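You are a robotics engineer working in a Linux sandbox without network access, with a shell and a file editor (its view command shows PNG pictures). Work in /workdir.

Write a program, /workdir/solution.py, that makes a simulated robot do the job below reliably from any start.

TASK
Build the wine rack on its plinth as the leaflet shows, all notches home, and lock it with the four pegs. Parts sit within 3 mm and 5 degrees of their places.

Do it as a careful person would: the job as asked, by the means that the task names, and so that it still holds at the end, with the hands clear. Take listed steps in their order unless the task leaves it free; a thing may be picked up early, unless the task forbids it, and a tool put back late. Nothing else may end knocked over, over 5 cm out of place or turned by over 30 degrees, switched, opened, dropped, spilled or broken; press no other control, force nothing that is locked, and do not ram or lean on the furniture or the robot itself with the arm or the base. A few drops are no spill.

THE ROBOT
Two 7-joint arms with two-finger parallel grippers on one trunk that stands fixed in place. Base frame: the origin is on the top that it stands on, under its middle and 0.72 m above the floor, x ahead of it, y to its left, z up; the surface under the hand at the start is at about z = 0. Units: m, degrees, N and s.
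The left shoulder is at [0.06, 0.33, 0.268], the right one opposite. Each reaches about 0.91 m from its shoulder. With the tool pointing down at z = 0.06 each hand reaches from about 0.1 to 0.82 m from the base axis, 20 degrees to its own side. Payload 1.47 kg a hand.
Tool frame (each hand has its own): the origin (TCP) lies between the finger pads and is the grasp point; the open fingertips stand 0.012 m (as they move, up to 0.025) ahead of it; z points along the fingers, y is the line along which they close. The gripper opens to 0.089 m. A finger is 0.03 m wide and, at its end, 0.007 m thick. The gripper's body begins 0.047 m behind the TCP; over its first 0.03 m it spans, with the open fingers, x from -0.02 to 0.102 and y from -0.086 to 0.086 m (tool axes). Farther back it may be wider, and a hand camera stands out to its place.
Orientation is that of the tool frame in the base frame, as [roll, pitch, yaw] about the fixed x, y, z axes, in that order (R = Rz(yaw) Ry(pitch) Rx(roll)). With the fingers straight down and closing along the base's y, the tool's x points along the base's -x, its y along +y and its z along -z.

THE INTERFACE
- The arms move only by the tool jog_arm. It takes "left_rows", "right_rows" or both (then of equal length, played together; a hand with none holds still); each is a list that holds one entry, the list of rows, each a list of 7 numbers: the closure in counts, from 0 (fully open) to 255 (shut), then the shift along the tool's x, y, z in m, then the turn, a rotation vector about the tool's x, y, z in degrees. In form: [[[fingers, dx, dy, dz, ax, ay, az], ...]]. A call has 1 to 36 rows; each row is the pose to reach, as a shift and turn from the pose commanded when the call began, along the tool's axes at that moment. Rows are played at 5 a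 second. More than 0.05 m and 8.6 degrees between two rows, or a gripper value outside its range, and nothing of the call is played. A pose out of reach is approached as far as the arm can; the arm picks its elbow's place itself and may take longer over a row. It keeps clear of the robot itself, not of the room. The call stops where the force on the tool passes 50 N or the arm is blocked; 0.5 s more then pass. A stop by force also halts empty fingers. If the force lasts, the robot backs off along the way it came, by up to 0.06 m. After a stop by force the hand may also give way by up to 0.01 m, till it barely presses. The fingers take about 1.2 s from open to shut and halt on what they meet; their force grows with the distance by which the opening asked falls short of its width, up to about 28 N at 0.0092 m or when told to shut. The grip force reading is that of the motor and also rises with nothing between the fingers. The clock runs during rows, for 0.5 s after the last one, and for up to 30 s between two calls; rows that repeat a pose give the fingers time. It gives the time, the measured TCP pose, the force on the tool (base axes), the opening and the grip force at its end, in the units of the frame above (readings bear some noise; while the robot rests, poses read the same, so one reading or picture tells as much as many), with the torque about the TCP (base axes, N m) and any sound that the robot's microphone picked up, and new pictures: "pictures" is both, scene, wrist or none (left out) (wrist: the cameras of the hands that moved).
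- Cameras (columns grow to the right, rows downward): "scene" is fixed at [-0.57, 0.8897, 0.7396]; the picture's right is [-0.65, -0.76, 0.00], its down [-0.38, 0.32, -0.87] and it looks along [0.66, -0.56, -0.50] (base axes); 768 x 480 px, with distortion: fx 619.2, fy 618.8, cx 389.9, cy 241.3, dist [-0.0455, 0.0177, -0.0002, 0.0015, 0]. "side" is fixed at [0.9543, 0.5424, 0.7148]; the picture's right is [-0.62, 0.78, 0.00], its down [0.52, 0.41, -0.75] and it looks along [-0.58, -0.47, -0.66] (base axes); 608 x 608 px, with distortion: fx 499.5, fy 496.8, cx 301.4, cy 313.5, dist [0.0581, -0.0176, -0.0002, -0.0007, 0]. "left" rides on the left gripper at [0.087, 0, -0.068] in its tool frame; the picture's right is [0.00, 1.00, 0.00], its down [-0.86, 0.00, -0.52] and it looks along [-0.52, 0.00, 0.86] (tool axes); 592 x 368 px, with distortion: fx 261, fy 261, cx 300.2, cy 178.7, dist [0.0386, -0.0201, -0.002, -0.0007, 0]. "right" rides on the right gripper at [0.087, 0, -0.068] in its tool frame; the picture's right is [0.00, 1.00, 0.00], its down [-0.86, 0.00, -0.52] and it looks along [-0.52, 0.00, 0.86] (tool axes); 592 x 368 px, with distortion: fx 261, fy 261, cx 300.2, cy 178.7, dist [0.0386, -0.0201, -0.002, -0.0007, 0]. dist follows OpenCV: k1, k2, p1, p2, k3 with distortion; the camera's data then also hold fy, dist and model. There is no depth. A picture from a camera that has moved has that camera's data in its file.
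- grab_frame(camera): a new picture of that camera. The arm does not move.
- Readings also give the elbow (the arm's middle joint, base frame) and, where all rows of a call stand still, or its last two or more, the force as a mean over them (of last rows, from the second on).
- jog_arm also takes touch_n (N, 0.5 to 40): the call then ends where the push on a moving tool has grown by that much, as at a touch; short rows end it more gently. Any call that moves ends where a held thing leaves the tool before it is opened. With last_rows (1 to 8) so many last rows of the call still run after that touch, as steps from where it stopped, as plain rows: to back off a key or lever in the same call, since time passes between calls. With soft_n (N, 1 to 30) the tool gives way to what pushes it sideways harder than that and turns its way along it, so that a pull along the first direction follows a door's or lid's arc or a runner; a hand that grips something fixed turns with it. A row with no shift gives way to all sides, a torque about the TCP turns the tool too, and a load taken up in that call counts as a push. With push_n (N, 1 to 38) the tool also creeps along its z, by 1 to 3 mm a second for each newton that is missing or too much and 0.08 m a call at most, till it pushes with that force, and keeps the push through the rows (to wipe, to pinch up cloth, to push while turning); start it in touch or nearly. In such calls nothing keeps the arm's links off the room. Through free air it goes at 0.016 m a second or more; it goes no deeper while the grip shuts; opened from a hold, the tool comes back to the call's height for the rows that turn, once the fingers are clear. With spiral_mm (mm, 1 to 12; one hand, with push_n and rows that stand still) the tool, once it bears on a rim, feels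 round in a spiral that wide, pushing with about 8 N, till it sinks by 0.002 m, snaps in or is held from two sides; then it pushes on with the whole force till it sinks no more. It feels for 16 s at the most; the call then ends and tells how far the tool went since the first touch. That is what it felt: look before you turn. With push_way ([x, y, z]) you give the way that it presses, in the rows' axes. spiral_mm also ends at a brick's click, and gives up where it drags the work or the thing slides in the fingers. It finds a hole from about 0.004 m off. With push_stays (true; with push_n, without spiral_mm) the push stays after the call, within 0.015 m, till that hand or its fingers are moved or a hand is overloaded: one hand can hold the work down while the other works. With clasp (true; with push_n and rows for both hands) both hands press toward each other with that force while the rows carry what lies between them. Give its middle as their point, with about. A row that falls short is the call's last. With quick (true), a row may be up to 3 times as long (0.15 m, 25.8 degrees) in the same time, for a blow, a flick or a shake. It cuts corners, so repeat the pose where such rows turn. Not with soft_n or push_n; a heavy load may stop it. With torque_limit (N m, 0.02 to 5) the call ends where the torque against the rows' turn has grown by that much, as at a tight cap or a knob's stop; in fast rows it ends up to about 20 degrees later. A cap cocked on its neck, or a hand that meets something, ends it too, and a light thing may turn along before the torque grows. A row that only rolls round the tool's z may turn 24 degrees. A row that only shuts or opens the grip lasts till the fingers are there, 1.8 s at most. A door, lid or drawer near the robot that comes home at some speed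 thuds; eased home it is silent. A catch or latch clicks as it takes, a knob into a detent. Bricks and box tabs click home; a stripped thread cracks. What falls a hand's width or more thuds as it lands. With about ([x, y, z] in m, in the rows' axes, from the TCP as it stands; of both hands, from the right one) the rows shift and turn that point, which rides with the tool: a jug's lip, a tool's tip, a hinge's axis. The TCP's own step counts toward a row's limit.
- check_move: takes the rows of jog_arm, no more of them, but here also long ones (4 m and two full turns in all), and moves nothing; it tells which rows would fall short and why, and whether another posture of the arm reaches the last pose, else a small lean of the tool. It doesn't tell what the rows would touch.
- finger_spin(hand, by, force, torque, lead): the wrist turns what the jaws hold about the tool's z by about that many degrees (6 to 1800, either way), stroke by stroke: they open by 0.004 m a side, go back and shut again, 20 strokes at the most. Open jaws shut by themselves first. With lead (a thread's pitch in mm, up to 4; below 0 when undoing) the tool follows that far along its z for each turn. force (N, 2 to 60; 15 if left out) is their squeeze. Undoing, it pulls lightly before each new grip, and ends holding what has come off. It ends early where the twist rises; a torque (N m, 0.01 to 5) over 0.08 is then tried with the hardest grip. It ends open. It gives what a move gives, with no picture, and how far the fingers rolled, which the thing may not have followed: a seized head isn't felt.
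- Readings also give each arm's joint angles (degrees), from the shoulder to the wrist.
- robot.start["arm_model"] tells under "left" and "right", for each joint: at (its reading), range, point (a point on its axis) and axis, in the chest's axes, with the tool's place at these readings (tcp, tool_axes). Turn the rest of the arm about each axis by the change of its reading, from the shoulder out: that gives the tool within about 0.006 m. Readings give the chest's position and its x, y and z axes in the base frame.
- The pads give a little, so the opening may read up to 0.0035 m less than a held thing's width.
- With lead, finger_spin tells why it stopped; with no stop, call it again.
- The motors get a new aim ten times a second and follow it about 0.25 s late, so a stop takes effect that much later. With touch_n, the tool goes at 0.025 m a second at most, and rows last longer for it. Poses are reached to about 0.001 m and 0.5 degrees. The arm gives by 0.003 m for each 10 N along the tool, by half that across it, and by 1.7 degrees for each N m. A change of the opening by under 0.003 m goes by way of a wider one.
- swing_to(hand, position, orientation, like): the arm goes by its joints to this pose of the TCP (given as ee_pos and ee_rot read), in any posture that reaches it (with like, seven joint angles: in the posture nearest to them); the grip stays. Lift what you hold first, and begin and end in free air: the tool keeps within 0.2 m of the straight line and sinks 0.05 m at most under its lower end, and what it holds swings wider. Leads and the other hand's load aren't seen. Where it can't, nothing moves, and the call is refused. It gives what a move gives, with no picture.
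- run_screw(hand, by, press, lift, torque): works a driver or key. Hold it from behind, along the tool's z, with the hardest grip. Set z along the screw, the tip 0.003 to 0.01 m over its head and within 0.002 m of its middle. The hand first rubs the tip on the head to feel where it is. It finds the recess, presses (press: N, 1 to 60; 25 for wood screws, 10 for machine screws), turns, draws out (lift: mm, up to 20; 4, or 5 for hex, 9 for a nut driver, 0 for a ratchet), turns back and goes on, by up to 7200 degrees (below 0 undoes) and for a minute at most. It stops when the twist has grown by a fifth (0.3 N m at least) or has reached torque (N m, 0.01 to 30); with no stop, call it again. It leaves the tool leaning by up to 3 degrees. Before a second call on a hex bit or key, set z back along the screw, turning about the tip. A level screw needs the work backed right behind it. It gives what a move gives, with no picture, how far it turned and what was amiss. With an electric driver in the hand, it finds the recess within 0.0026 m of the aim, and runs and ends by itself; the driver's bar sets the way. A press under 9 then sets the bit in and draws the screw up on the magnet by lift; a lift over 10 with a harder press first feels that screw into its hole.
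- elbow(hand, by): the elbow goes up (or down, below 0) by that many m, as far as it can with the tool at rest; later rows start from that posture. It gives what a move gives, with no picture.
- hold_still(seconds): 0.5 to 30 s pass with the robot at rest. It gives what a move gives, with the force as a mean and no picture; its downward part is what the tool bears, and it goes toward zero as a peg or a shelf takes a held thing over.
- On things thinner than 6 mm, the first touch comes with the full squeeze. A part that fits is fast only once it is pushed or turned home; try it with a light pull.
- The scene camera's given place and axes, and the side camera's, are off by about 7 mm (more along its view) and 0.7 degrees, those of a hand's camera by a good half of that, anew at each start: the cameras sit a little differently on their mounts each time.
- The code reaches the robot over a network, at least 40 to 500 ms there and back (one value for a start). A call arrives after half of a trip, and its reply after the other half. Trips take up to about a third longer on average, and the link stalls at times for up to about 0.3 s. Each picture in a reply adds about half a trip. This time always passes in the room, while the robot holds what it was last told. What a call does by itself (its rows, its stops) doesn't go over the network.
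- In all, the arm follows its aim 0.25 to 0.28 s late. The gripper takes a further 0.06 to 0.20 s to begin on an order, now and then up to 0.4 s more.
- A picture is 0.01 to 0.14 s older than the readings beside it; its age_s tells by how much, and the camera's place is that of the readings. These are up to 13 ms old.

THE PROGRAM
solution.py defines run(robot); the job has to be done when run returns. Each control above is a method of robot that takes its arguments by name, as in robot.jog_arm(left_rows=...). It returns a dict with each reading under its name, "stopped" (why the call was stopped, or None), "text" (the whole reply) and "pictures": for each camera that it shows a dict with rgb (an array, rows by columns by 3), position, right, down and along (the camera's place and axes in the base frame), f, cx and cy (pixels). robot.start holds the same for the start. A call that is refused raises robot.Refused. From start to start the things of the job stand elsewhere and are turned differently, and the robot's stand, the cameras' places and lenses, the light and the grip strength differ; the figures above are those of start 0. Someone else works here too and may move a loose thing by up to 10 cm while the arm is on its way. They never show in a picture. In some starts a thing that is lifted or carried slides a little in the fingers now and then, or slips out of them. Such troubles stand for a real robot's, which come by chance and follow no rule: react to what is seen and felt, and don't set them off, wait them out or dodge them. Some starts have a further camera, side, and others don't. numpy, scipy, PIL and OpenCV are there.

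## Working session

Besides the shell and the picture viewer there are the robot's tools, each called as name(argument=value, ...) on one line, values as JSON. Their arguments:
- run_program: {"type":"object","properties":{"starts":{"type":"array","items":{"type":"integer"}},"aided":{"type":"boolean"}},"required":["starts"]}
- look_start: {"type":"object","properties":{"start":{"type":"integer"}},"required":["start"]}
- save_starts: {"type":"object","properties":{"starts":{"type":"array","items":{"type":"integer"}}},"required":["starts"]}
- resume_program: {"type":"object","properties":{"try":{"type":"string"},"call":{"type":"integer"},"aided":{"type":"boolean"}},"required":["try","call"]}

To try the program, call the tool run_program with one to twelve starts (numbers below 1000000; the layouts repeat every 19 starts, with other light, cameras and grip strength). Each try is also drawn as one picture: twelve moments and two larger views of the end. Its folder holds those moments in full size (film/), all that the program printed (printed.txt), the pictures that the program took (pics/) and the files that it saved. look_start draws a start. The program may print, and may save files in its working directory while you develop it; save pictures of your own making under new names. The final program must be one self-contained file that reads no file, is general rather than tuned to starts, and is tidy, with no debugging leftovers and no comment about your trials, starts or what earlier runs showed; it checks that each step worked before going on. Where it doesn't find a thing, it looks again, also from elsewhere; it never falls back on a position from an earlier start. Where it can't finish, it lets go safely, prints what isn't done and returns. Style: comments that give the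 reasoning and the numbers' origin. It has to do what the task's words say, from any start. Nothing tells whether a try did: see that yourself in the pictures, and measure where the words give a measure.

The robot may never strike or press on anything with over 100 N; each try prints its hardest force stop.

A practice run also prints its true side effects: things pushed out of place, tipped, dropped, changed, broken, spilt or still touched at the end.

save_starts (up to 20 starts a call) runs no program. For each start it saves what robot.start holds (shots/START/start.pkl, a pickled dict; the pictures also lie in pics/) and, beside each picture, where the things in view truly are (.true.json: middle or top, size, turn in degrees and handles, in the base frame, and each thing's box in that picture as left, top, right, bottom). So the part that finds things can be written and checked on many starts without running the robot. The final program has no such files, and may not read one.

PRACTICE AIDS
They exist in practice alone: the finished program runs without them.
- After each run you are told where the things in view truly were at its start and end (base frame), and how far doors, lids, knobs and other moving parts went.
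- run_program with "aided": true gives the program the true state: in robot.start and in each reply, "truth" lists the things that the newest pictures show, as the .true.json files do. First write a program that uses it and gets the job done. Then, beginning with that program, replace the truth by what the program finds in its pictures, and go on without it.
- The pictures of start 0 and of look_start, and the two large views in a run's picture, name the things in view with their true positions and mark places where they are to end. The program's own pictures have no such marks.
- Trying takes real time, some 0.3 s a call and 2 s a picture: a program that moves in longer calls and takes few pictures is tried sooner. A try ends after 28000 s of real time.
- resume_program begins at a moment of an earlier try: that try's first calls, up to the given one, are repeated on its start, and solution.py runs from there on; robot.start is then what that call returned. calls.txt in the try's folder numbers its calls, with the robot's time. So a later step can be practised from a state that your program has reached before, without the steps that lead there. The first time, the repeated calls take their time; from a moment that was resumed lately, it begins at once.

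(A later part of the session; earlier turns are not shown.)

```bash
cd /workdir && cat src/40_motion.py
```

```text
# ---------------------------------------------------------------- the robot's own shape, as balls (x, y, z, radius)

OPEN = 0.0888
# The camera mast between the arms: foot, bracket and the pole that leans backward.
MAST = np.array([(0, 0, z, r) for z, r in ((0.008, 0.052), (0.034, 0.051), (0.06, 0.04))]
                + [(x, y, 0.09, 0.016) for x in np.arange(-0.009, 0.06, 0.016) for y in (-0.017, 0, 0.017)]
                + [(x, 0, 0.095, 0.04) for x in (-0.1, -0.07, -0.04)]
                + [(-0.26 * (z - 0.12), 0, z, 0.03) for z in np.arange(0.12, 0.8, 0.035)])


def tip_ahead(gap):
    """How far the fingertips stand ahead of the TCP: each swings on a 55 mm link, upright at an 18 mm gap."""
    return math.sqrt(0.055 ** 2 - (gap / 2 - 0.009) ** 2) - 0.0299


def counts_for(gap):
    return float(np.clip(255 * (1 - gap / 0.089), 0, 255))


def finger_boxes(gap):
    """Pads (7 mm thick), their backs (13 mm) and the knuckles, in the tool's frame."""
    tip, g = tip_ahead(gap), gap / 2
    sizes = ((0.016, g, g + 0.007, tip - 0.040, tip), (0.010, g, g + 0.013, tip - 0.040, tip - 0.011),
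             (0.015, g + 0.002, g + 0.018, tip - 0.070, tip - 0.037), (0.009, g + 0.01, g + 0.036, tip - 0.07, tip - 0.046))
    return np.array([[(-x, x), sorted((s * y0, s * y1)), (z0, z1)] for x, y0, y1, z0, z1 in sizes for s in (-1, 1)])


@functools.lru_cache(64)
def hand_balls(gap):
    tip, g = tip_ahead(gap), gap / 2
    balls = [(0.092, 0, -0.083, 0.024), (0.06, 0, -0.105, 0.014), (-0.045, 0, -0.09, 0.023), (-0.045, 0, -0.11, 0.023)]
    for s in (-1, 1):
        balls += [(x, s * (g + 0.0035), tip - back, 0.0035) for x in (-0.012, -0.004, 0.004, 0.012)
                  for back in (0.0035, 0.011, 0.02, 0.03)]
        balls += [(x, s * (g + 0.007), tip - back, 0.0065) for x in (-0.004, 0.004) for back in (0.016, 0.026, 0.036)]
        balls += [(x, s * (g + 0.010), tip - back, 0.010) for x in (-0.006, 0.006) for back in (0.047, 0.06)]
        balls += [(0, s * (g + 0.026), tip - 0.058, 0.011), (0, s * (0.042 + 0.6 * g), -0.045, 0.018)]
        balls += [(x, s * y, -0.062, 0.018) for x in (-0.013, 0.013) for y in (0.013, 0.039)]
        balls += [(0, s * 0.021, z, 0.037) for z in (-0.095, -0.135)]
    return np.array(balls)


def arm_balls(arm):
    """Balls on the links at zero, and the link of each. The joint housings bulge to one side by up to 0.13 m."""
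    shoulder, elbow, wrist = arm.points[[1, 3, 5]]
    rows = [(0, shoulder, 0, (0.01, -0.07), 0, 0.058), (1, shoulder, 0, (0, -0.072), 0.065, 0.053),
            (1, shoulder, 0, (0, -0.06), 0.125, 0.053), (1, shoulder, 0, (0,), 0.185, 0.050),
            (2, shoulder, 0.015, (0,), 0.24, 0.050), (2, elbow, 0, (0.01, -0.04, -0.08), 0, 0.052),
            (3, elbow, -0.045, (0, -0.07), 0.045, 0.052), (3, elbow, -0.0775, (0, -0.04), 0.095, 0.052),
            (4, wrist, 0, (0,), -0.18, 0.046), (4, wrist, 0, (0.01,), -0.125, 0.046), (4, wrist, 0, (0.035,), -0.065, 0.047),
            (4, wrist, 0, (0, 0.05), 0, 0.047), (5, wrist, -0.04, (0,), 0, 0.046), (5, wrist, -0.076, (0,), -0.01, 0.05),
            (5, wrist, -0.076, (0,), 0.04, 0.045), (5, wrist, -0.076, (0,), 0.085, 0.05)]
    balls = np.array([(link, *(origin + (x, y, z)), r) for link, origin, x, ys, z, r in rows for y in ys])
    return balls[:, 1:], balls[:, 0].astype(int)


def column_balls(arm):
    """A shoulder and the column under it, with its flange and the plugs behind it."""
    x, y, _ = arm.shoulder
    return np.array([(x, y, z, 0.052) for z in np.arange(0.02, 0.24, 0.035)] + [(x - 0.07, y, 0.02, 0.03), (*arm.shoulder, 0.07)]
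                    + [(x + 0.052 * math.cos(a), y + 0.052 * math.sin(a), 0, 0.013) for a in np.arange(0, 6.2, 0.35)])


def between_balls(centres, radii, balls):
    """Least gap of each set of balls (n, m, 3) from fixed balls."""
    square = (centres ** 2).sum(-1)[..., None] + (balls[:, :3] ** 2).sum(-1) - 2 * centres @ balls[:, :3].T
    return (np.sqrt(np.maximum(square, 0)) - radii[:, None] - balls[:, 3]).min((1, 2))


class Trouble(Exception):
    """A step did not work; the text says what was seen or felt."""


class Mover:
    """Moves the arms through a room of known bodies without touching them."""

    ROOM = 0.022  # kept free on the way: the balls' fit, the bodies' places and the arm's lag are each good to 7 mm

    def __init__(self, robot):
        self.robot, self.last = robot, robot.start
        chest = pose(robot.start["chest position"], np.round(robot.start["chest axes"]).T)
        self.arms = {h: Arm(robot.start["arm_model"][h], chest) for h in HANDS}
        self.arm_balls = {h: arm_balls(self.arms[h]) for h in HANDS}
        # The robot itself stops a hand up to 14 mm short of the other arm's column, but not of its own.
        self.fixed = {h: np.vstack([MAST, column_balls(self.arms[h]), column_balls(self.arms[other(h)]) + (0, 0, 0, 0.012)])
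                      for h in HANDS}
        self.counts = {h: counts_for(self.gap(h)) for h in HANDS}
        self.held = {h: None for h in HANDS}  # (body, its pose in the tool's frame)
        self.bodies, self.lost = [], []  # a lost thing keeps the pose where it was last known
        self.shunned = []  # (hand, posture) that were planned for and did not work out
        self.random = np.random.default_rng(0)

    # ---- readings

    def tool(self, hand):
        rotation = Rotation.from_euler("xyz", self.last[hand + "_ee_rot"], degrees=True).as_matrix()
        return pose(self.last[hand + "_ee_pos"], rotation)

    def joints(self, hand):
        return np.array(self.last[hand + "_joint angles"], float)

    def gap(self, hand):
        return float(self.last[hand + "_finger_gap"])

    def force(self, hand):
        return np.array(self.last[hand + "_wrist_force"], float)

    def torque(self, hand):
        return np.array(self.last[hand + "_ft_torque"], float)

    def record(self, reply):
        """Keeps a call's readings, and breaks off the step if they show that a load is gone."""
        self.last = reply
        for hand, load in self.held.items():
            if load and (self.gap(hand) < 0.004 or "%s hand): the held thing left" % hand in (reply["stopped"] or "")):
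                load[0].pose, self.held[hand] = self.tool(hand) @ load[1], None
                self.lose(load[0])
                raise Trouble("the %s slipped out of the %s hand" % (load[0], hand))

    def lose(self, body):
        self.bodies.remove(body)
        self.lost.append(body)

    # ---- clearance

    def balls(self, hand, postures, gap=None, load=None):
        """Centres (n, m, 3) and radii of an arm's balls, with the hand and its load; and how many are the arm's."""
        links = self.arms[hand].links(postures)
        on_arm, link = self.arm_balls[hand]
        on_tool = hand_balls(self.gap(hand) if gap is None else gap)
        if load is not None:
            carried = load[0].shape.balls
            on_tool = np.vstack([on_tool, np.c_[apply(load[1], carried[:, :3]), carried[:, 3]]])
        tools = links[:, 6] @ self.arms[hand].tool
        centres = [np.einsum("nmij,mj->nmi", links[:, link, :3, :3], on_arm[:, :3]) + links[..., :3, 3][:, link],
                   apply_all(tools, on_tool[:, :3])]
        return np.concatenate(centres, 1), np.r_[on_arm[:, 3], on_tool[:, 3]], len(on_arm)

    def balls_now(self, hand):
        centres, radii, _ = self.balls(hand, self.joints(hand), load=self.held[hand])
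        return np.c_[centres[0], radii]

    def gaps(self, centres, radii, skip=()):
        """The least gap of each set of balls (n, m, 3) from the bodies that are in neither hand; 40 mm at most."""
        least = np.full(len(centres), 0.04)
        low, high = centres.min((0, 1)), centres.max((0, 1))
        middle, span = (low + high) / 2, np.linalg.norm(high - low) / 2 + radii.max() + 0.04
        for body in self.bodies:
            if body in skip or any(h and body is h[0] for h in self.held.values()):
                continue
            where, shape = body.pose, body.shape
            local = (middle - where[:3, 3]) @ where[:3, :3]
            if np.maximum(shape.low - local, local - shape.high).max() < span:
                local = (centres - where[:3, 3]) @ where[:3, :3]
                which, ball = np.nonzero(np.maximum(shape.low - local, local - shape.high).max(-1) < radii + 0.04)
                np.minimum.at(least, which, shape.distance(local[which, ball]) - radii[ball])
        return least

    def clearance(self, hand, postures, gap=None, load=None, skip=(), idle=False, grow=1.0):
        """For each posture the least gap to the bodies, the robot's fixed parts and, with `idle`, the other arm."""
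        centres, radii, on_arm = self.balls(hand, postures, gap, load)
        link = self.arm_balls[hand][1]
        least = self.gaps(centres, radii * grow, (*skip, load and load[0]))
        outer = np.r_[link >= 2, np.ones(len(radii) - on_arm, bool)]
        least = np.minimum(least, between_balls(centres[:, outer], radii[outer] * grow, self.fixed[hand]))
        for own in np.flatnonzero(link <= 1):  # the hand and its load against the arm's own shoulder and upper arm
            gaps = np.linalg.norm(centres[:, on_arm:] - centres[:, own, None], axis=-1) - radii[on_arm:] - radii[own]
            least = np.minimum(least, gaps.min(1))
        if idle:  # 8 mm more, since the robot refuses a way that its own check finds too near
            least = np.minimum(least, between_balls(centres, radii, self.balls_now(other(hand))) - 0.008)
        return least

    # ---- ways by the joints

    @staticmethod
    def steps(a, b):
        """Postures from a to b, about 20 mm apart at the hand."""
        count = int(abs(b - a) @ (0.6, 0.6, 0.5, 0.5, 0.3, 0.3, 0.2) / 1.5) + 2
        return np.linspace(a, b, count)

    def route(self, hand, start, goal, load=None, idle=False):
        """Postures by which to get from one to another with straight joint moves, or None.

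        The direct way is tried first, then ways over raised, drawn-in postures, then over random ones."""
        gaps = functools.partial(self.clearance, hand, load=load, idle=idle)
        ends = gaps(np.array([start, goal]))
        if ends[1] < 0:
            return None
        nodes = [start, goal]
        floors = [min(self.ROOM, end - 0.002) for end in ends]  # a tight end may be left, but not made tighter
        known = {}

        def free(i, j):
            if (i, j) not in known:
                way = self.steps(nodes[i], nodes[j])
                along = np.minimum(np.arange(len(way)) / 5, 1)
                need = np.minimum(floors[i] + (self.ROOM - floors[i]) * along, floors[j] + (self.ROOM - floors[j]) * along[::-1])
                known[i, j] = known[j, i] = all((gaps(way[k::4]) >= need[k::4]).all() for k in (2, 0, 1, 3) if k < len(way))
            return known[i, j]

        for attempt in range(4):
            if attempt:
                extra = []
                for share, (lean, bend) in itertools.product((0, 0.5, 1), ((-5, 85), (-25, 115), (-45, 135), (10, 60))):
                    q = start + (goal - start) * share
                    extra.append([q[0], lean, 0, bend, q[4] * (attempt == 1), 180 - lean - bend, q[6]])
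                if attempt > 1:
                    extra = np.array(extra * 2) + self.random.normal(size=(24, 7)) * (25, 12, 0, 12, 10, 20, 50)
                extra = np.clip(extra, self.arms[hand].limits[:, 0] + 8, self.arms[hand].limits[:, 1] - 8)
                extra = extra[gaps(extra) >= self.ROOM]
                nodes += list(extra)
                floors += [self.ROOM] * len(extra)
            for _ in range(40):
                path = self._shortest(np.array(nodes), known)
                if path is None:
                    break
                if all(free(i, j) for i, j in zip(path, path[1:])):
                    return [nodes[i] for i in path]
        return None

    @staticmethod
    def _shortest(nodes, known):
        """The shortest chain from node 0 to node 1 over links that are not known to be blocked."""
        cost = np.linalg.norm((nodes[:, None] - nodes) * (1, 1, 1, 1, 0.5, 0.5, 0.3), axis=-1) + 15
        for (i, j), free in known.items():
            if not free:
                cost[i, j] = np.inf
        total, before = np.r_[0, np.full(len(nodes) - 1, np.inf)], np.zeros(len(nodes), int)
        for _ in range(5):
            reach = total[:, None] + cost
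            better = reach.min(0) < total
            total[better], before[better] = reach.min(0)[better], reach.argmin(0)[better]
        if not np.isfinite(total[1]):
            return None
        path = [1]
        while path[-1]:
            path.append(before[path[-1]])
        return path[::-1]

    def retire(self, hand, balls):
        """Takes an arm to a drawn-in or raised posture that is well clear of some balls, on its own side if it can."""
        self.withdraw(hand)
        now, load = self.joints(hand), self.held[hand]
        bends = [(-40, 125), (-20, 110), (-55, 120), (-25, 75)] + [(-30, 45)] * (load is None)
        rests = np.array([(q1, lean, 0, bend, 0, min(180 - lean - bend, 130), np.clip(now[6], -100, 100))
                          for q1 in range(-110, 71, 20) for lean, bend in bends], float)
        rests = rests[self.clearance(hand, rests, load=load, idle=True) > 0.025]
        centres, radii, _ = self.balls(hand, rests, load=load)
        shoulder = (self.arm_balls[hand][1] < 2).sum()  # this can only turn, so it is judged apart from the rest
        room = np.minimum(between_balls(centres[:, :shoulder], radii[:shoulder], balls), 0.05)
        room += np.minimum(between_balls(centres[:, shoulder:], radii[shoulder:], balls), 0.16)
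        for rest in rests[np.argsort(abs(rests - now).sum(1) / 4000 + np.maximum(rests[:, 0], 0) / 2000 - room)][:4]:
            way = self.route(hand, now, rest, load, idle=True)
            if way is not None:
                return self.follow(hand, way)
        return None

    def clear_way(self, hand, goal, then, sight):
        """A route to a posture, with the other arm taken off it, off the postures `then` and off the balls `sight`."""
        load, idle = self.held[hand], other(hand)
        way = self.route(hand, self.joints(hand), goal, load)
        if way is None:
            return None
        postures = np.vstack([goal, *then] + [self.steps(a, b)[::2] for a, b in zip(way, way[1:])])
        centres, radii, _ = self.balls(hand, postures, load=load)
        big = radii > 0.006
        swept = np.c_[centres[:, big].reshape(-1, 3), np.tile(radii[big], len(centres))]
        swept = swept[np.unique(np.round(swept / 0.025), axis=0, return_index=True)[1]]  # one ball to a 25 mm cell
        swept = np.vstack([swept, *sight])
        if between_balls(*self.balls(idle, self.joints(idle), load=self.held[idle])[:2], swept)[0] < 0.06:
            self.retire(idle, swept)
        room = between_balls(centres, radii, self.balls_now(idle))
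        if room[:len(then) + 1].min() < 0.012:
            return None
        return way if room.min() > 0.03 else self.route(hand, self.joints(hand), goal, load, idle=True)

    def go(self, hand, goal, then=(), sight=(), yields=True):
        """Takes an arm to a posture. If the other arm `yields`, it makes way for that and the postures in `then`."""
        self.withdraw(hand)
        if yields:
            way = self.clear_way(hand, goal, then, sight)
            if way is None:  # this arm may be what hems the other in, or be in a corner itself
                self.retire(hand, self.balls_now(other(hand)))
                way = self.clear_way(hand, goal, then, sight)
        else:
            way = self.route(hand, self.joints(hand), goal, self.held[hand], idle=True)
        if way is None:
            self.shunned.append((hand, goal))
            raise Trouble("no free way for the %s arm" % hand)
        self.follow(hand, way)

    def withdraw(self, hand):
        """A hand that is close to things first leaves them in a straight line: along the fingers, or a load upward."""
        load, tool = self.held[hand], self.tool(hand)
        best, way = self.clearance(hand, self.joints(hand), load=load)[0] + 0.002, None
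        directions = [Z, unit(Z - tool[:3, 2])] if load else [-tool[:3, 2], unit(Z - tool[:3, 2]), Z]
        for distance, direction in itertools.product((0.04, 0.08), directions):
            if best > 0.014:
                break
            postures = self.line_postures(hand, [shift(*(direction * distance * s)) @ tool for s in (0.3, 0.6, 1)], self.joints(hand))
            gaps = [-1] if postures is None else self.clearance(hand, postures, load=load)
            if gaps[-1] > best and min(gaps) > min(best, 0.003) - 0.003:
                best, way = gaps[-1], direction * distance
        if way is not None:
            self.slide(hand, way, pace=0.015)

    def follow(self, hand, way):
        for a, b in zip(way, way[1:]):
            self._swing(hand, a, b)

    def _swing(self, hand, a, b):
        """One straight joint move. It is cut up till the tool's arc is well inside what swing_to allows, and also
        if that is refused: the robot's solver often misses a posture from afar, most of all past half a turn."""
        if abs(a - b).max() < 0.3:
            return
        way = np.linspace(a, b, 9)
        tools = self.arms[hand].forward(way)
        arc, turned = tools[:, :3, 3], sum(apart(s, t)[1] for s, t in zip(tools, tools[1:]))
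        bulge = np.linalg.norm(arc - np.linspace(arc[0], arc[-1], 9), axis=1).max()
        if bulge < 0.12 and arc[:, 2].min() > arc[[0, -1], 2].min() - 0.03 and turned < 160:
            angles = Rotation.from_matrix(tools[-1, :3, :3]).as_euler("xyz", degrees=True)
            try:
                reply = self.robot.swing_to(hand=hand, position=arc[-1].tolist(), orientation=angles.tolist(), like=b.tolist())
            except self.robot.Refused as refusal:
                self.note("  refused", a, b)
                if abs(a - b).max() < 15:
                    raise Trouble("the %s arm's swing was refused: %s" % (hand, refusal))
            else:
                self.record(reply)
                if reply["stopped"]:
                    raise Trouble("the %s arm's swing stopped: %s" % (hand, reply["stopped"]))
                return
        middle = max(way[[4, 3, 5]], key=lambda q: min(abs(q[5]), 20))  # not where the wrist is straight
        self._swing(hand, a, middle)
        self._swing(hand, middle, b)

    # ---- straight moves of the tool

    def line_postures(self, hand, tools, near=None):
        """Postures that follow tool poses without a jump, or None."""
        out = []
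        for tool in tools:
            q = self.arms[hand].posture(tool, out[-1] if out else near)
            if q is None or (out and abs(q - out[-1]).max() > 45):
                return None
            out.append(q)
        return np.array(out)

    def jog(self, hand, changes, **options):
        """Plays changes of the tool's pose (twists from where the call begins). Returns why it ended early, or None."""
        rows = [[self.counts[hand], *v[:3].tolist(), *np.degrees(v[3:]).tolist()] for v in changes]
        self.record(self.robot.jog_arm(**{hand + "_rows": [rows]}, **options))
        return self.last["stopped"] or ("out of reach" if "out of reach" in self.last["text"] else None)

    def step(self, hand, change=np.eye(4), gap=None, pace=0.03, rest=0, **options):
        """Moves the tool straight by a change of pose in its own axes, `pace` metres to a row."""
        if gap is not None:
            self.counts[hand] = counts_for(gap)
        v = untwist(change)
        count = min(36 - rest, max(1, math.ceil(max(np.linalg.norm(v[:3]) / pace, np.linalg.norm(v[3:]) / math.radians(6)))))
        return self.jog(hand, [v * min(i, count) / count for i in range(1, count + rest + 1)], **options)

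    def line(self, hand, target, **options):
        """The same, to a pose. Counting from the measured pose takes out the arm's own lasting error."""
        return self.step(hand, inverse(self.tool(hand)) @ target, **options)

    def slide(self, hand, way, **options):
        """The same, by a shift in the base's axes."""
        return self.line(hand, shift(*way) @ self.tool(hand), **options)

    def creep(self, hand, target, away, distances, **options):
        """Nears a pose in stages, from the direction `away`.

        Each move ends about 0.5 mm off at random, on top of a lasting error. So each stage corrects by ever less
        of what the one before has shown, which comes to the mean of them all."""
        planned = None
        for number, distance in enumerate(distances, 1):
            start = self.tool(hand) if planned is None else blend(planned, self.tool(hand), 1 / number)
            planned = shift(*(away * distance)) @ target
            stopped = self.step(hand, inverse(start) @ planned, **options)
            if stopped:
                return stopped
        return None
```

```bash
cd /workdir && cat src/50_sight.py
```

```text
# ---------------------------------------------------------------- pictures

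# Each material as a chain of (log R/G, log G/B, log G), from lit to shaded, less the same three for the table top.
# Taken against the table, they hold for any colour cast and exposure.
COLOURS = {
    "table": [(-0.04, -0.01, 0.4), (0, 0, 0), (0.01, 0.01, -0.45), (0.02, 0.05, -0.9), (0.03, 0.08, -1.4)],
    "yellow": [(-0.09, 0.14, 0.65), (-0.03, 0.22, 0.42), (0.07, 0.26, 0.2), (0.12, 0.30, -0.2), (0.15, 0.37, -0.5),
               (0.20, 0.45, -0.9), (0.26, 0.50, -1.4)],
    "red": [(0.30, 0.06, 0.05), (0.42, 0.16, -0.35), (0.52, 0.26, -0.9), (0.58, 0.34, -1.3), (0.67, 0.25, -1.9),
            (0.72, 0.12, -2.4)],
    "brown": [(0.09, -0.05, -0.55), (0.17, 0.02, -0.85), (0.25, 0.12, -1.2), (0.32, 0.22, -1.6), (0.30, 0.12, -2.3)],
    "grey": [(-0.22, -0.24, -0.3), (-0.20, -0.22, -0.8), (-0.15, -0.17, -1.3), (-0.06, -0.08, -2.0)],
    "white": [(-0.20, -0.22, 0.75), (-0.14, -0.14, 0.45), (-0.12, -0.10, 0.0)],
    "green": [(-0.46, -0.04, 0.1), (-0.50, 0.10, -0.6), (-0.45, 0.10, -1.3), (-0.19, 0.15, -0.9), (-0.19, 0.15, -0.4)],
}
TONE_LOW, TONE_STEP, TONE_COUNT = np.array([-0.7, -0.45, -2.8]), np.array([0.025, 0.025, 0.15]), (64, 48, 26)


def colour_tables():
    """For each material, how likely each cell of the tone space is to show it."""
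    spread = np.array([0.035, 0.04, 0.22])
    cells = (np.indices(TONE_COUNT).reshape(3, -1).T * TONE_STEP + TONE_LOW) / spread
    far = []
    for chain in COLOURS.values():
        chain, least = np.array(chain) / spread, np.inf
        for a, b in zip(chain, chain[1:]):
            along = np.clip((cells - a) @ (b - a) / ((b - a) @ (b - a)), 0, 1)
            least = np.minimum(least, np.linalg.norm(cells - a - along[:, None] * (b - a), axis=1))
        far.append(least)
    likely = np.exp(-1.5 * np.array(far))
    return dict(zip(COLOURS, (likely / (likely.sum(0) + math.exp(-9))).astype(np.float32)))


COLOUR_TABLES = colour_tables()
# Brightness and two differences of hue. These count double at an edge, since shadows make none.
OPPOSED = np.array([(1 / 3, 1 / 3, 1 / 3), (0.82, -0.82, 0), (0.47, 0.47, -0.94)], np.float32).T


def tones(rgb):
    r, g, b = np.moveaxis(np.log(rgb.astype(np.float32) + 6), -1, 0)  # 6 counts tame the grain in the dark
    return np.stack([r - g, g - b, g], -1)


def sample(image, pixels):
    """The image's values at pixel positions of any array shape."""
    flat_pixels = pixels.reshape(-1, 2).astype(np.float32)
    padded = np.zeros((-(-len(flat_pixels) // 512) * 512 or 512, 2), np.float32)
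    padded[:len(flat_pixels)] = flat_pixels
    values = cv2.remap(image, padded.reshape(-1, 512, 2), None, cv2.INTER_LINEAR)
    return values.reshape(len(padded), -1)[:len(flat_pixels)].reshape(pixels.shape[:-1] + image.shape[2:])


def box_corners(boxes):
    return np.stack([boxes[:, (0, 1, 2), pick] for pick in itertools.product((0, 1), repeat=3)], 1)


class Camera:
    """What is learnt about a hand's camera: its given place on the hand, how far it is off that, the table's tone."""

    def __init__(self):
        self.given, self.error, self.known, self.table = [], np.eye(4), False, None

    @property
    def mount(self):
        """The tool's reading is noisier than the camera's, so their relation is averaged over all pictures."""
        first = self.given[0]
        return first @ twist(np.mean([untwist(inverse(first) @ t) for t in self.given], 0))

    def learn_table(self, views):
        """The table's tone is the commonest one near that of pale wood under warm light."""
        found = np.vstack([tones(view.smooth[:230:4, ::4] / 256).reshape(-1, 3) for view in views])
        found = found[found[:, 2] > 3.9]
        centre = np.array([0.23, 0.29])
        for window in (0.14, 0.11, 0.08, 0.06, 0.05, 0.04, 0.04):
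            near = np.linalg.norm(found[:, :2] - centre, axis=1) < window
            if near.sum() > 50:
                centre = np.median(found[near, :2], axis=0)
                self.table = np.median(found[near], axis=0)
        if self.table is None:
            raise Trouble("no table top in the pictures")


class View:
    """A picture from a hand's camera, with how far it sees past the robot's own parts (`free`, in steps of DEPTH)."""

    DEPTH = 0.004

    def __init__(self, picture, camera, tool, gap, balls):
        self.camera = camera
        self.given = pose(picture["position"], np.array([picture[k] for k in ("right", "down", "along")]).T)
        camera.given.append(inverse(tool) @ self.given)
        self.tool = self.given @ inverse(camera.mount)
        self.focal = np.array([picture["f"], picture.get("fy", picture["f"])])
        self.centre, self.dist = np.array([picture["cx"], picture["cy"]]), picture.get("dist", [0] * 5)
        self.smooth = cv2.GaussianBlur(picture["rgb"].astype(np.uint16) * 256, (0, 0), 0.7)
        self._cells = None
        self.free = np.full(self.smooth.shape[:2], 255, np.uint8)
        pixels, depth = self.project(balls[:, :3])
        for i in np.argsort(balls[:, 3] - depth):
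            if depth[i] > balls[i, 3] and pixels[i, 0] > -1e4:  # toward the picture's edge a ball shows as an ellipse
                stretch = np.linalg.norm(balls[i, :3] - self.eye) / depth[i]
                radius = (balls[i, 3] + 0.004) * self.focal[0] / depth[i] * stretch ** 0.7
                front = np.clip((depth[i] - balls[i, 3] - 0.01) / self.DEPTH, 0, 254)
                cv2.circle(self.free, tuple(int(v) for v in pixels[i]), int(radius), int(front), -1)
        self.blot_boxes(self.free, self.tool, finger_boxes(gap), 0.0015 if camera.known else 0.006)
        self.free[:2] = self.free[-2:] = self.free[:, :2] = self.free[:, -2:] = 0

    @property
    def clear(self):
        return self.free // 255

    def shows(self, pixels, depth):
        """Whether the robot leaves the sight free at some pixels, up to a depth."""
        column, row = np.moveaxis(pixels + 0.5, -1, 0).astype(np.int32)
        free = self.free.take(np.ravel_multi_index((row, column), self.free.shape, "clip"))
        return free > np.clip(depth / self.DEPTH, 0, 254)

    @property
    def pose(self):
        return self.given @ self.camera.error

    @property
    def eye(self):
        return self.pose[:3, 3]

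    def project(self, points, where=None):
        """Pixels and depths of points (in the frame of `where`, if given); behind the camera, far off the picture."""
        local = apply(inverse(self.pose) if where is None else inverse(self.pose) @ where, points)
        depth = local[..., 2]
        x, y = local[..., 0] / np.maximum(depth, 1e-3), local[..., 1] / np.maximum(depth, 1e-3)
        k1, k2, p1, p2, k3 = self.dist
        r2 = np.minimum(x * x + y * y, 2.2)  # the lens model holds no farther than the picture's corners
        bend = 1 + r2 * (k1 + r2 * (k2 + r2 * k3))
        pixels = np.stack([x * bend + 2 * p1 * x * y + p2 * (r2 + 2 * x * x),
                           y * bend + p1 * (r2 + 2 * y * y) + 2 * p2 * x * y], -1) * self.focal + self.centre
        pixels[depth < 0.01] = -1e5
        return pixels, depth

    def blot_boxes(self, mask, where, boxes, margin, above=-np.inf):
        """Clears the mask where boxes show, or only what of them is above a height."""
        corners = apply(where, box_corners(boxes + (-margin, margin)))
        pixels, depth = self.project(np.maximum(corners[corners[..., 2].max(1) > above], (-np.inf, -np.inf, above)))
        for corners, front in zip(pixels, depth > 0.01):
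            if front.sum() > 2:
                cv2.fillConvexPoly(mask, cv2.convexHull(np.clip(corners[front], -5000, 5000).round().astype(np.int32)), 0)

    def mask_without(self, bodies, margin, above=-np.inf):
        mask = self.clear
        for body in bodies:
            self.blot_boxes(mask, body.pose, body.shape.boxes, margin, above)
        return mask

    def colour(self, name, pixels=None):
        """How likely the given pixels, or all, are to show a material."""
        if self._cells is None:
            cells = np.round((tones(self.smooth / 256) - self.camera.table - TONE_LOW) / TONE_STEP).astype(np.int32)
            self._cells = np.ravel_multi_index(np.moveaxis(cells, -1, 0), TONE_COUNT, mode="clip").astype(np.int32)
        if pixels is None:
            return COLOUR_TABLES[name].take(self._cells)
        column, row = np.moveaxis(pixels + 0.5, -1, 0).astype(np.int32)
        return COLOUR_TABLES[name].take(self._cells.take(row * self._cells.shape[1] + column, mode="clip"))

    def lit(self, name):
        """The same, weighted toward the bright top faces, which alone lie at one height in all pictures."""
        top = {"yellow": 0.35, "red": -0.3, "brown": -0.7}.get(name)
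        if top is None:
            return self.colour(name)
        green = self.smooth[..., 1].astype(np.float32) / 256 + 6
        return self.colour(name) * np.minimum(green / math.exp(self.camera.table[2] + top), 1.1)


# ---------------------------------------------------------------- fitting shapes to the edges in pictures

def crosses(eye, points, boxes):
    """Whether the line from an eye to each point (n, 3) goes through each box (m, 3, 2), as (m, n).

    Eye and points may also be given once for each box."""
    enter, leave = 0.0, 1.0
    for axis in range(3):
        start = np.reshape(eye[..., axis], (-1, 1))
        scale = 1 / (points[..., axis] - start + 1e-12)
        a, b = (boxes[:, axis, :1] - start) * scale, (boxes[:, axis, 1:] - start) * scale
        enter, leave = np.maximum(enter, np.minimum(a, b)), np.minimum(leave, np.maximum(a, b))
    return enter < leave


def in_sight(view, body, points, bodies):
    """Which points on a body the view shows: inside its mask and behind nothing."""
    seen = view.shows(*view.project(points, body.pose))
    if seen.any():
        blockers = [body] + [b for b in bodies if b is not body]
        poses = np.array([b.pose for b in blockers])
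        ends = apply(body.pose, points[seen])
        line = np.vstack([view.eye, ends + 0.002 * unit(view.eye - ends)])  # stops short of the body's own skin
        local = (line - poses[:, None, :3, 3]) @ poses[:, :3, :3]
        near = crosses(local[:, 0], local[:, 1:], np.array([b.shape.bounds for b in blockers]))
        hidden = np.zeros(len(ends), bool)
        for i in np.flatnonzero(near.any(1)):
            boxes = blockers[i].shape.boxes + np.array([0.0004, -0.0004]) * (i == 0)
            hidden[near[i]] |= crosses(local[i, 0], local[i, 1:][near[i]], boxes).any(0)
        seen[seen] = ~hidden
    return seen


class Outline:
    """The edges of one body that one view should show, and what the picture shows across them."""

    def __init__(self, view, body, bodies, leader=None):
        self.view, self.body, self.leader = view, body, leader or body
        eye = apply(inverse(body.pose), view.eye)
        marks = body.shape.marks_from(eye)
        facing = (unit(eye - marks[:, :3])[:, None] * marks[:, 6:].reshape(-1, 2, 3)).sum(2)
        keep = ~((facing > 0) & (facing < 0.12)).any(1)  # the two edges of a face seen that flat blur into one
        keep[keep] = in_sight(view, body, marks[keep, :3], bodies)
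        self.marks, facing = marks[keep], facing[keep]
        self.crease = (facing > 0).all(1)
        normals = self.marks[:, 6:].reshape(-1, 2, 3)
        rise = normals @ body.pose[2, :3]
        # The face that counts is the one in sight, or of two the upper one, which is the brighter.
        first = np.where(self.crease, rise[:, 0] >= rise[:, 1], facing[:, 0] > 0)[:, None]
        face, rest = np.where(first, normals[:, 0], normals[:, 1]), np.where(first, normals[:, 1], normals[:, 0])
        self.off_face = unit(rest - face * (rest * face).sum(1, keepdims=True))
        self.shaded = self.crease & (abs(rise[:, 0] - rise[:, 1]) > 0.6)

    def measure(self, reach):
        """Looks `reach` pixels to both sides of each mark and keeps the three best edges there."""
        view, where, points = self.view, self.body.pose, self.marks[:, :3]
        triples = np.array([points, points + 1e-4 * self.marks[:, 3:6], points + 1e-4 * self.off_face])
        (pixels, ahead, outside), depth = view.project(triples, where)
        normal = unit((ahead - pixels)[:, ::-1] * (1, -1))
        normal *= np.where(((outside - pixels) * normal).sum(1) < 0, -1, 1)[:, None]
        steps = np.arange(-2 * reach - 4, 2 * reach + 5) / 2
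        across = pixels[:, None] + steps[:, None] * normal[:, None]
        rgb = sample(view.smooth, across).astype(np.float32)
        slope = (rgb[:, 4:-2] - rgb[:, 2:-4]) / (rgb[..., 1].mean(1)[:, None, None] + 20 * 256) @ OPPOSED
        strength = np.sqrt(np.einsum("nsc,nsc->ns", slope, slope))
        left, middle, right = strength[:, :-2], strength[:, 1:-1], strength[:, 2:]
        offsets = steps[4:-4] + 0.25 * np.clip((right - left) / np.maximum(2 * middle - left - right, 1e-6), -1, 1)
        own, clear = view.colour(self.body.shape.colour, across), view.shows(across, depth[0, :, None])
        inner, outer = own[:, :-8], own[:, 8:]
        fitting = np.where(self.crease[:, None], np.minimum(inner, outer), inner * (1 - 0.5 * outer))
        weights = (middle >= left) & (middle > right) & clear[:, :-8] & clear[:, 8:]
        weights = weights * middle ** 2 / (middle ** 2 + 0.06 ** 2) * (0.15 + 0.85 * fitting)
        weights *= np.where(self.shaded[:, None] & (slope[:, 1:-1, 0] > 0), 0.2, 1)
        best = np.argsort(-weights, axis=1)[:, :3]
        self.offsets, self.weights = np.take_along_axis(offsets, best, 1), np.take_along_axis(weights, best, 1)
        # How each mark moves along its normal with a twist of the body that leads it, and with one of the camera.
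        relation, points = inverse(view.pose) @ self.leader.pose, apply(inverse(self.leader.pose) @ where, points)
        local = apply(relation, points)
        pull = np.c_[normal, -(normal * local[:, :2]).sum(1) / local[:, 2]] * view.focal[0] / local[:, 2:]
        on_body = pull @ relation[:3, :3]
        self.rows = np.c_[on_body, np.cross(points, on_body), -pull, -np.cross(local, pull)]

    def wanted(self, motion, blur):
        """How far each mark should move after a motion of body and camera, and how sure that is."""
        share = self.weights * np.exp(-0.5 * ((self.offsets - (self.rows @ motion)[:, None]) / blur) ** 2)
        total = share.sum(1)
        return (share * self.offsets).sum(1) / (total + 1e-9), total / (total + 0.15)


def play(along, across, up, roll, pitch, yaw):
    """How far a pose may be off, in mm and degrees about its own axes, as weights for a fit."""
    return np.diag(1 / np.r_[np.array([along, across, up]) / 1000, np.radians([roll, pitch, yaw])] ** 2)


def about(weights, relation):
    """Weights that were meant in another frame, for a body that has the pose `relation` in that frame."""
    r = relation[:3, :3]
    change = np.block([[r, np.cross(np.eye(3), relation[:3, 3]) @ r], [0 * r, r]])
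    return change.T @ weights @ change


# The share of a body's marks that found an edge, their number, and the share among those that fix its least sure axis.
Match = collections.namedtuple("Match", "share count weakest")


def fit(priors, views, bodies, reach=6, cameras=False):
    """Moves bodies, and with `cameras` the cameras' mounts too, till their edges lie on those in the views.

    `priors` gives each body a pose that it is drawn to and the weights of that pull. Marks take all edges within
    reach into account at first and then ever fewer. Returns a Match for each body."""
    free = list(priors) + list({view.camera: None for view in views})
    pulls = list(priors.values()) + [(np.eye(4), play(4, 4, 4, 0.4, 0.4, 0.4))] * (len(free) - len(priors))
    size = 6 * len(free) if cameras else 6 * len(priors)
    members = [(b, b) for b in priors] + [(b, b.base) for b in bodies if b.base in priors]
    weights, outlines = block_diag(*[w for _, w in pulls]), []
    for stage, near in enumerate((reach, max(3, reach // 2), 3)):
        if stage < 2:
            outlines = [o for o in (Outline(v, b, bodies, leader) for b, leader in members for v in views) if len(o.marks) > 3]
        slots = [np.r_[np.arange(6) + 6 * free.index(o.leader), np.arange(6) + 6 * free.index(o.view.camera)] for o in outlines]
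        for outline in outlines:
            outline.measure(near)
        now = [thing.pose if thing in priors else thing.error for thing in free]
        off = np.concatenate([untwist(inverse(t) @ home) for t, (home, _) in zip(now, pulls)])
        motion = np.zeros(6 * len(free))
        for blur in np.geomspace(0.6 * near if stage < 2 else 1.0, 0.8 if stage < 2 else 0.6, 7 if stage < 2 else 3):
            normal, target = weights.copy(), weights @ off
            for outline, slot in zip(outlines, slots):
                wanted, sure = outline.wanted(motion[slot], blur)
                weighted = outline.rows.T * sure / (1 + blur ** 2)
                normal[np.ix_(slot, slot)] += weighted @ outline.rows
                target[slot] += weighted @ wanted
            motion[:size] = np.linalg.solve(normal[:size, :size], target[:size])
        for thing, step in zip(free, motion.reshape(-1, 6)):
            if thing in priors:
                thing.pose = thing.pose @ twist(step)
            else:
                thing.error = thing.error @ twist(step)
    found = {body: [np.zeros((0, 4))] for body in priors}
    for outline, slot in zip(outlines, slots):
        found[outline.leader].append(np.c_[outline.wanted(motion[slot], 0.7)[1], unit(outline.rows[:, :3]) ** 2])
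    found = {body: np.vstack(marks) for body, marks in found.items()}
    return {body: Match(m[:, 0].sum() / max(len(m), 1), len(m), ((m[:, 0] @ m[:, 1:] + 0.5) / (m[:, 1:].sum(0) + 1)).min())
            for body, m in found.items()}
```

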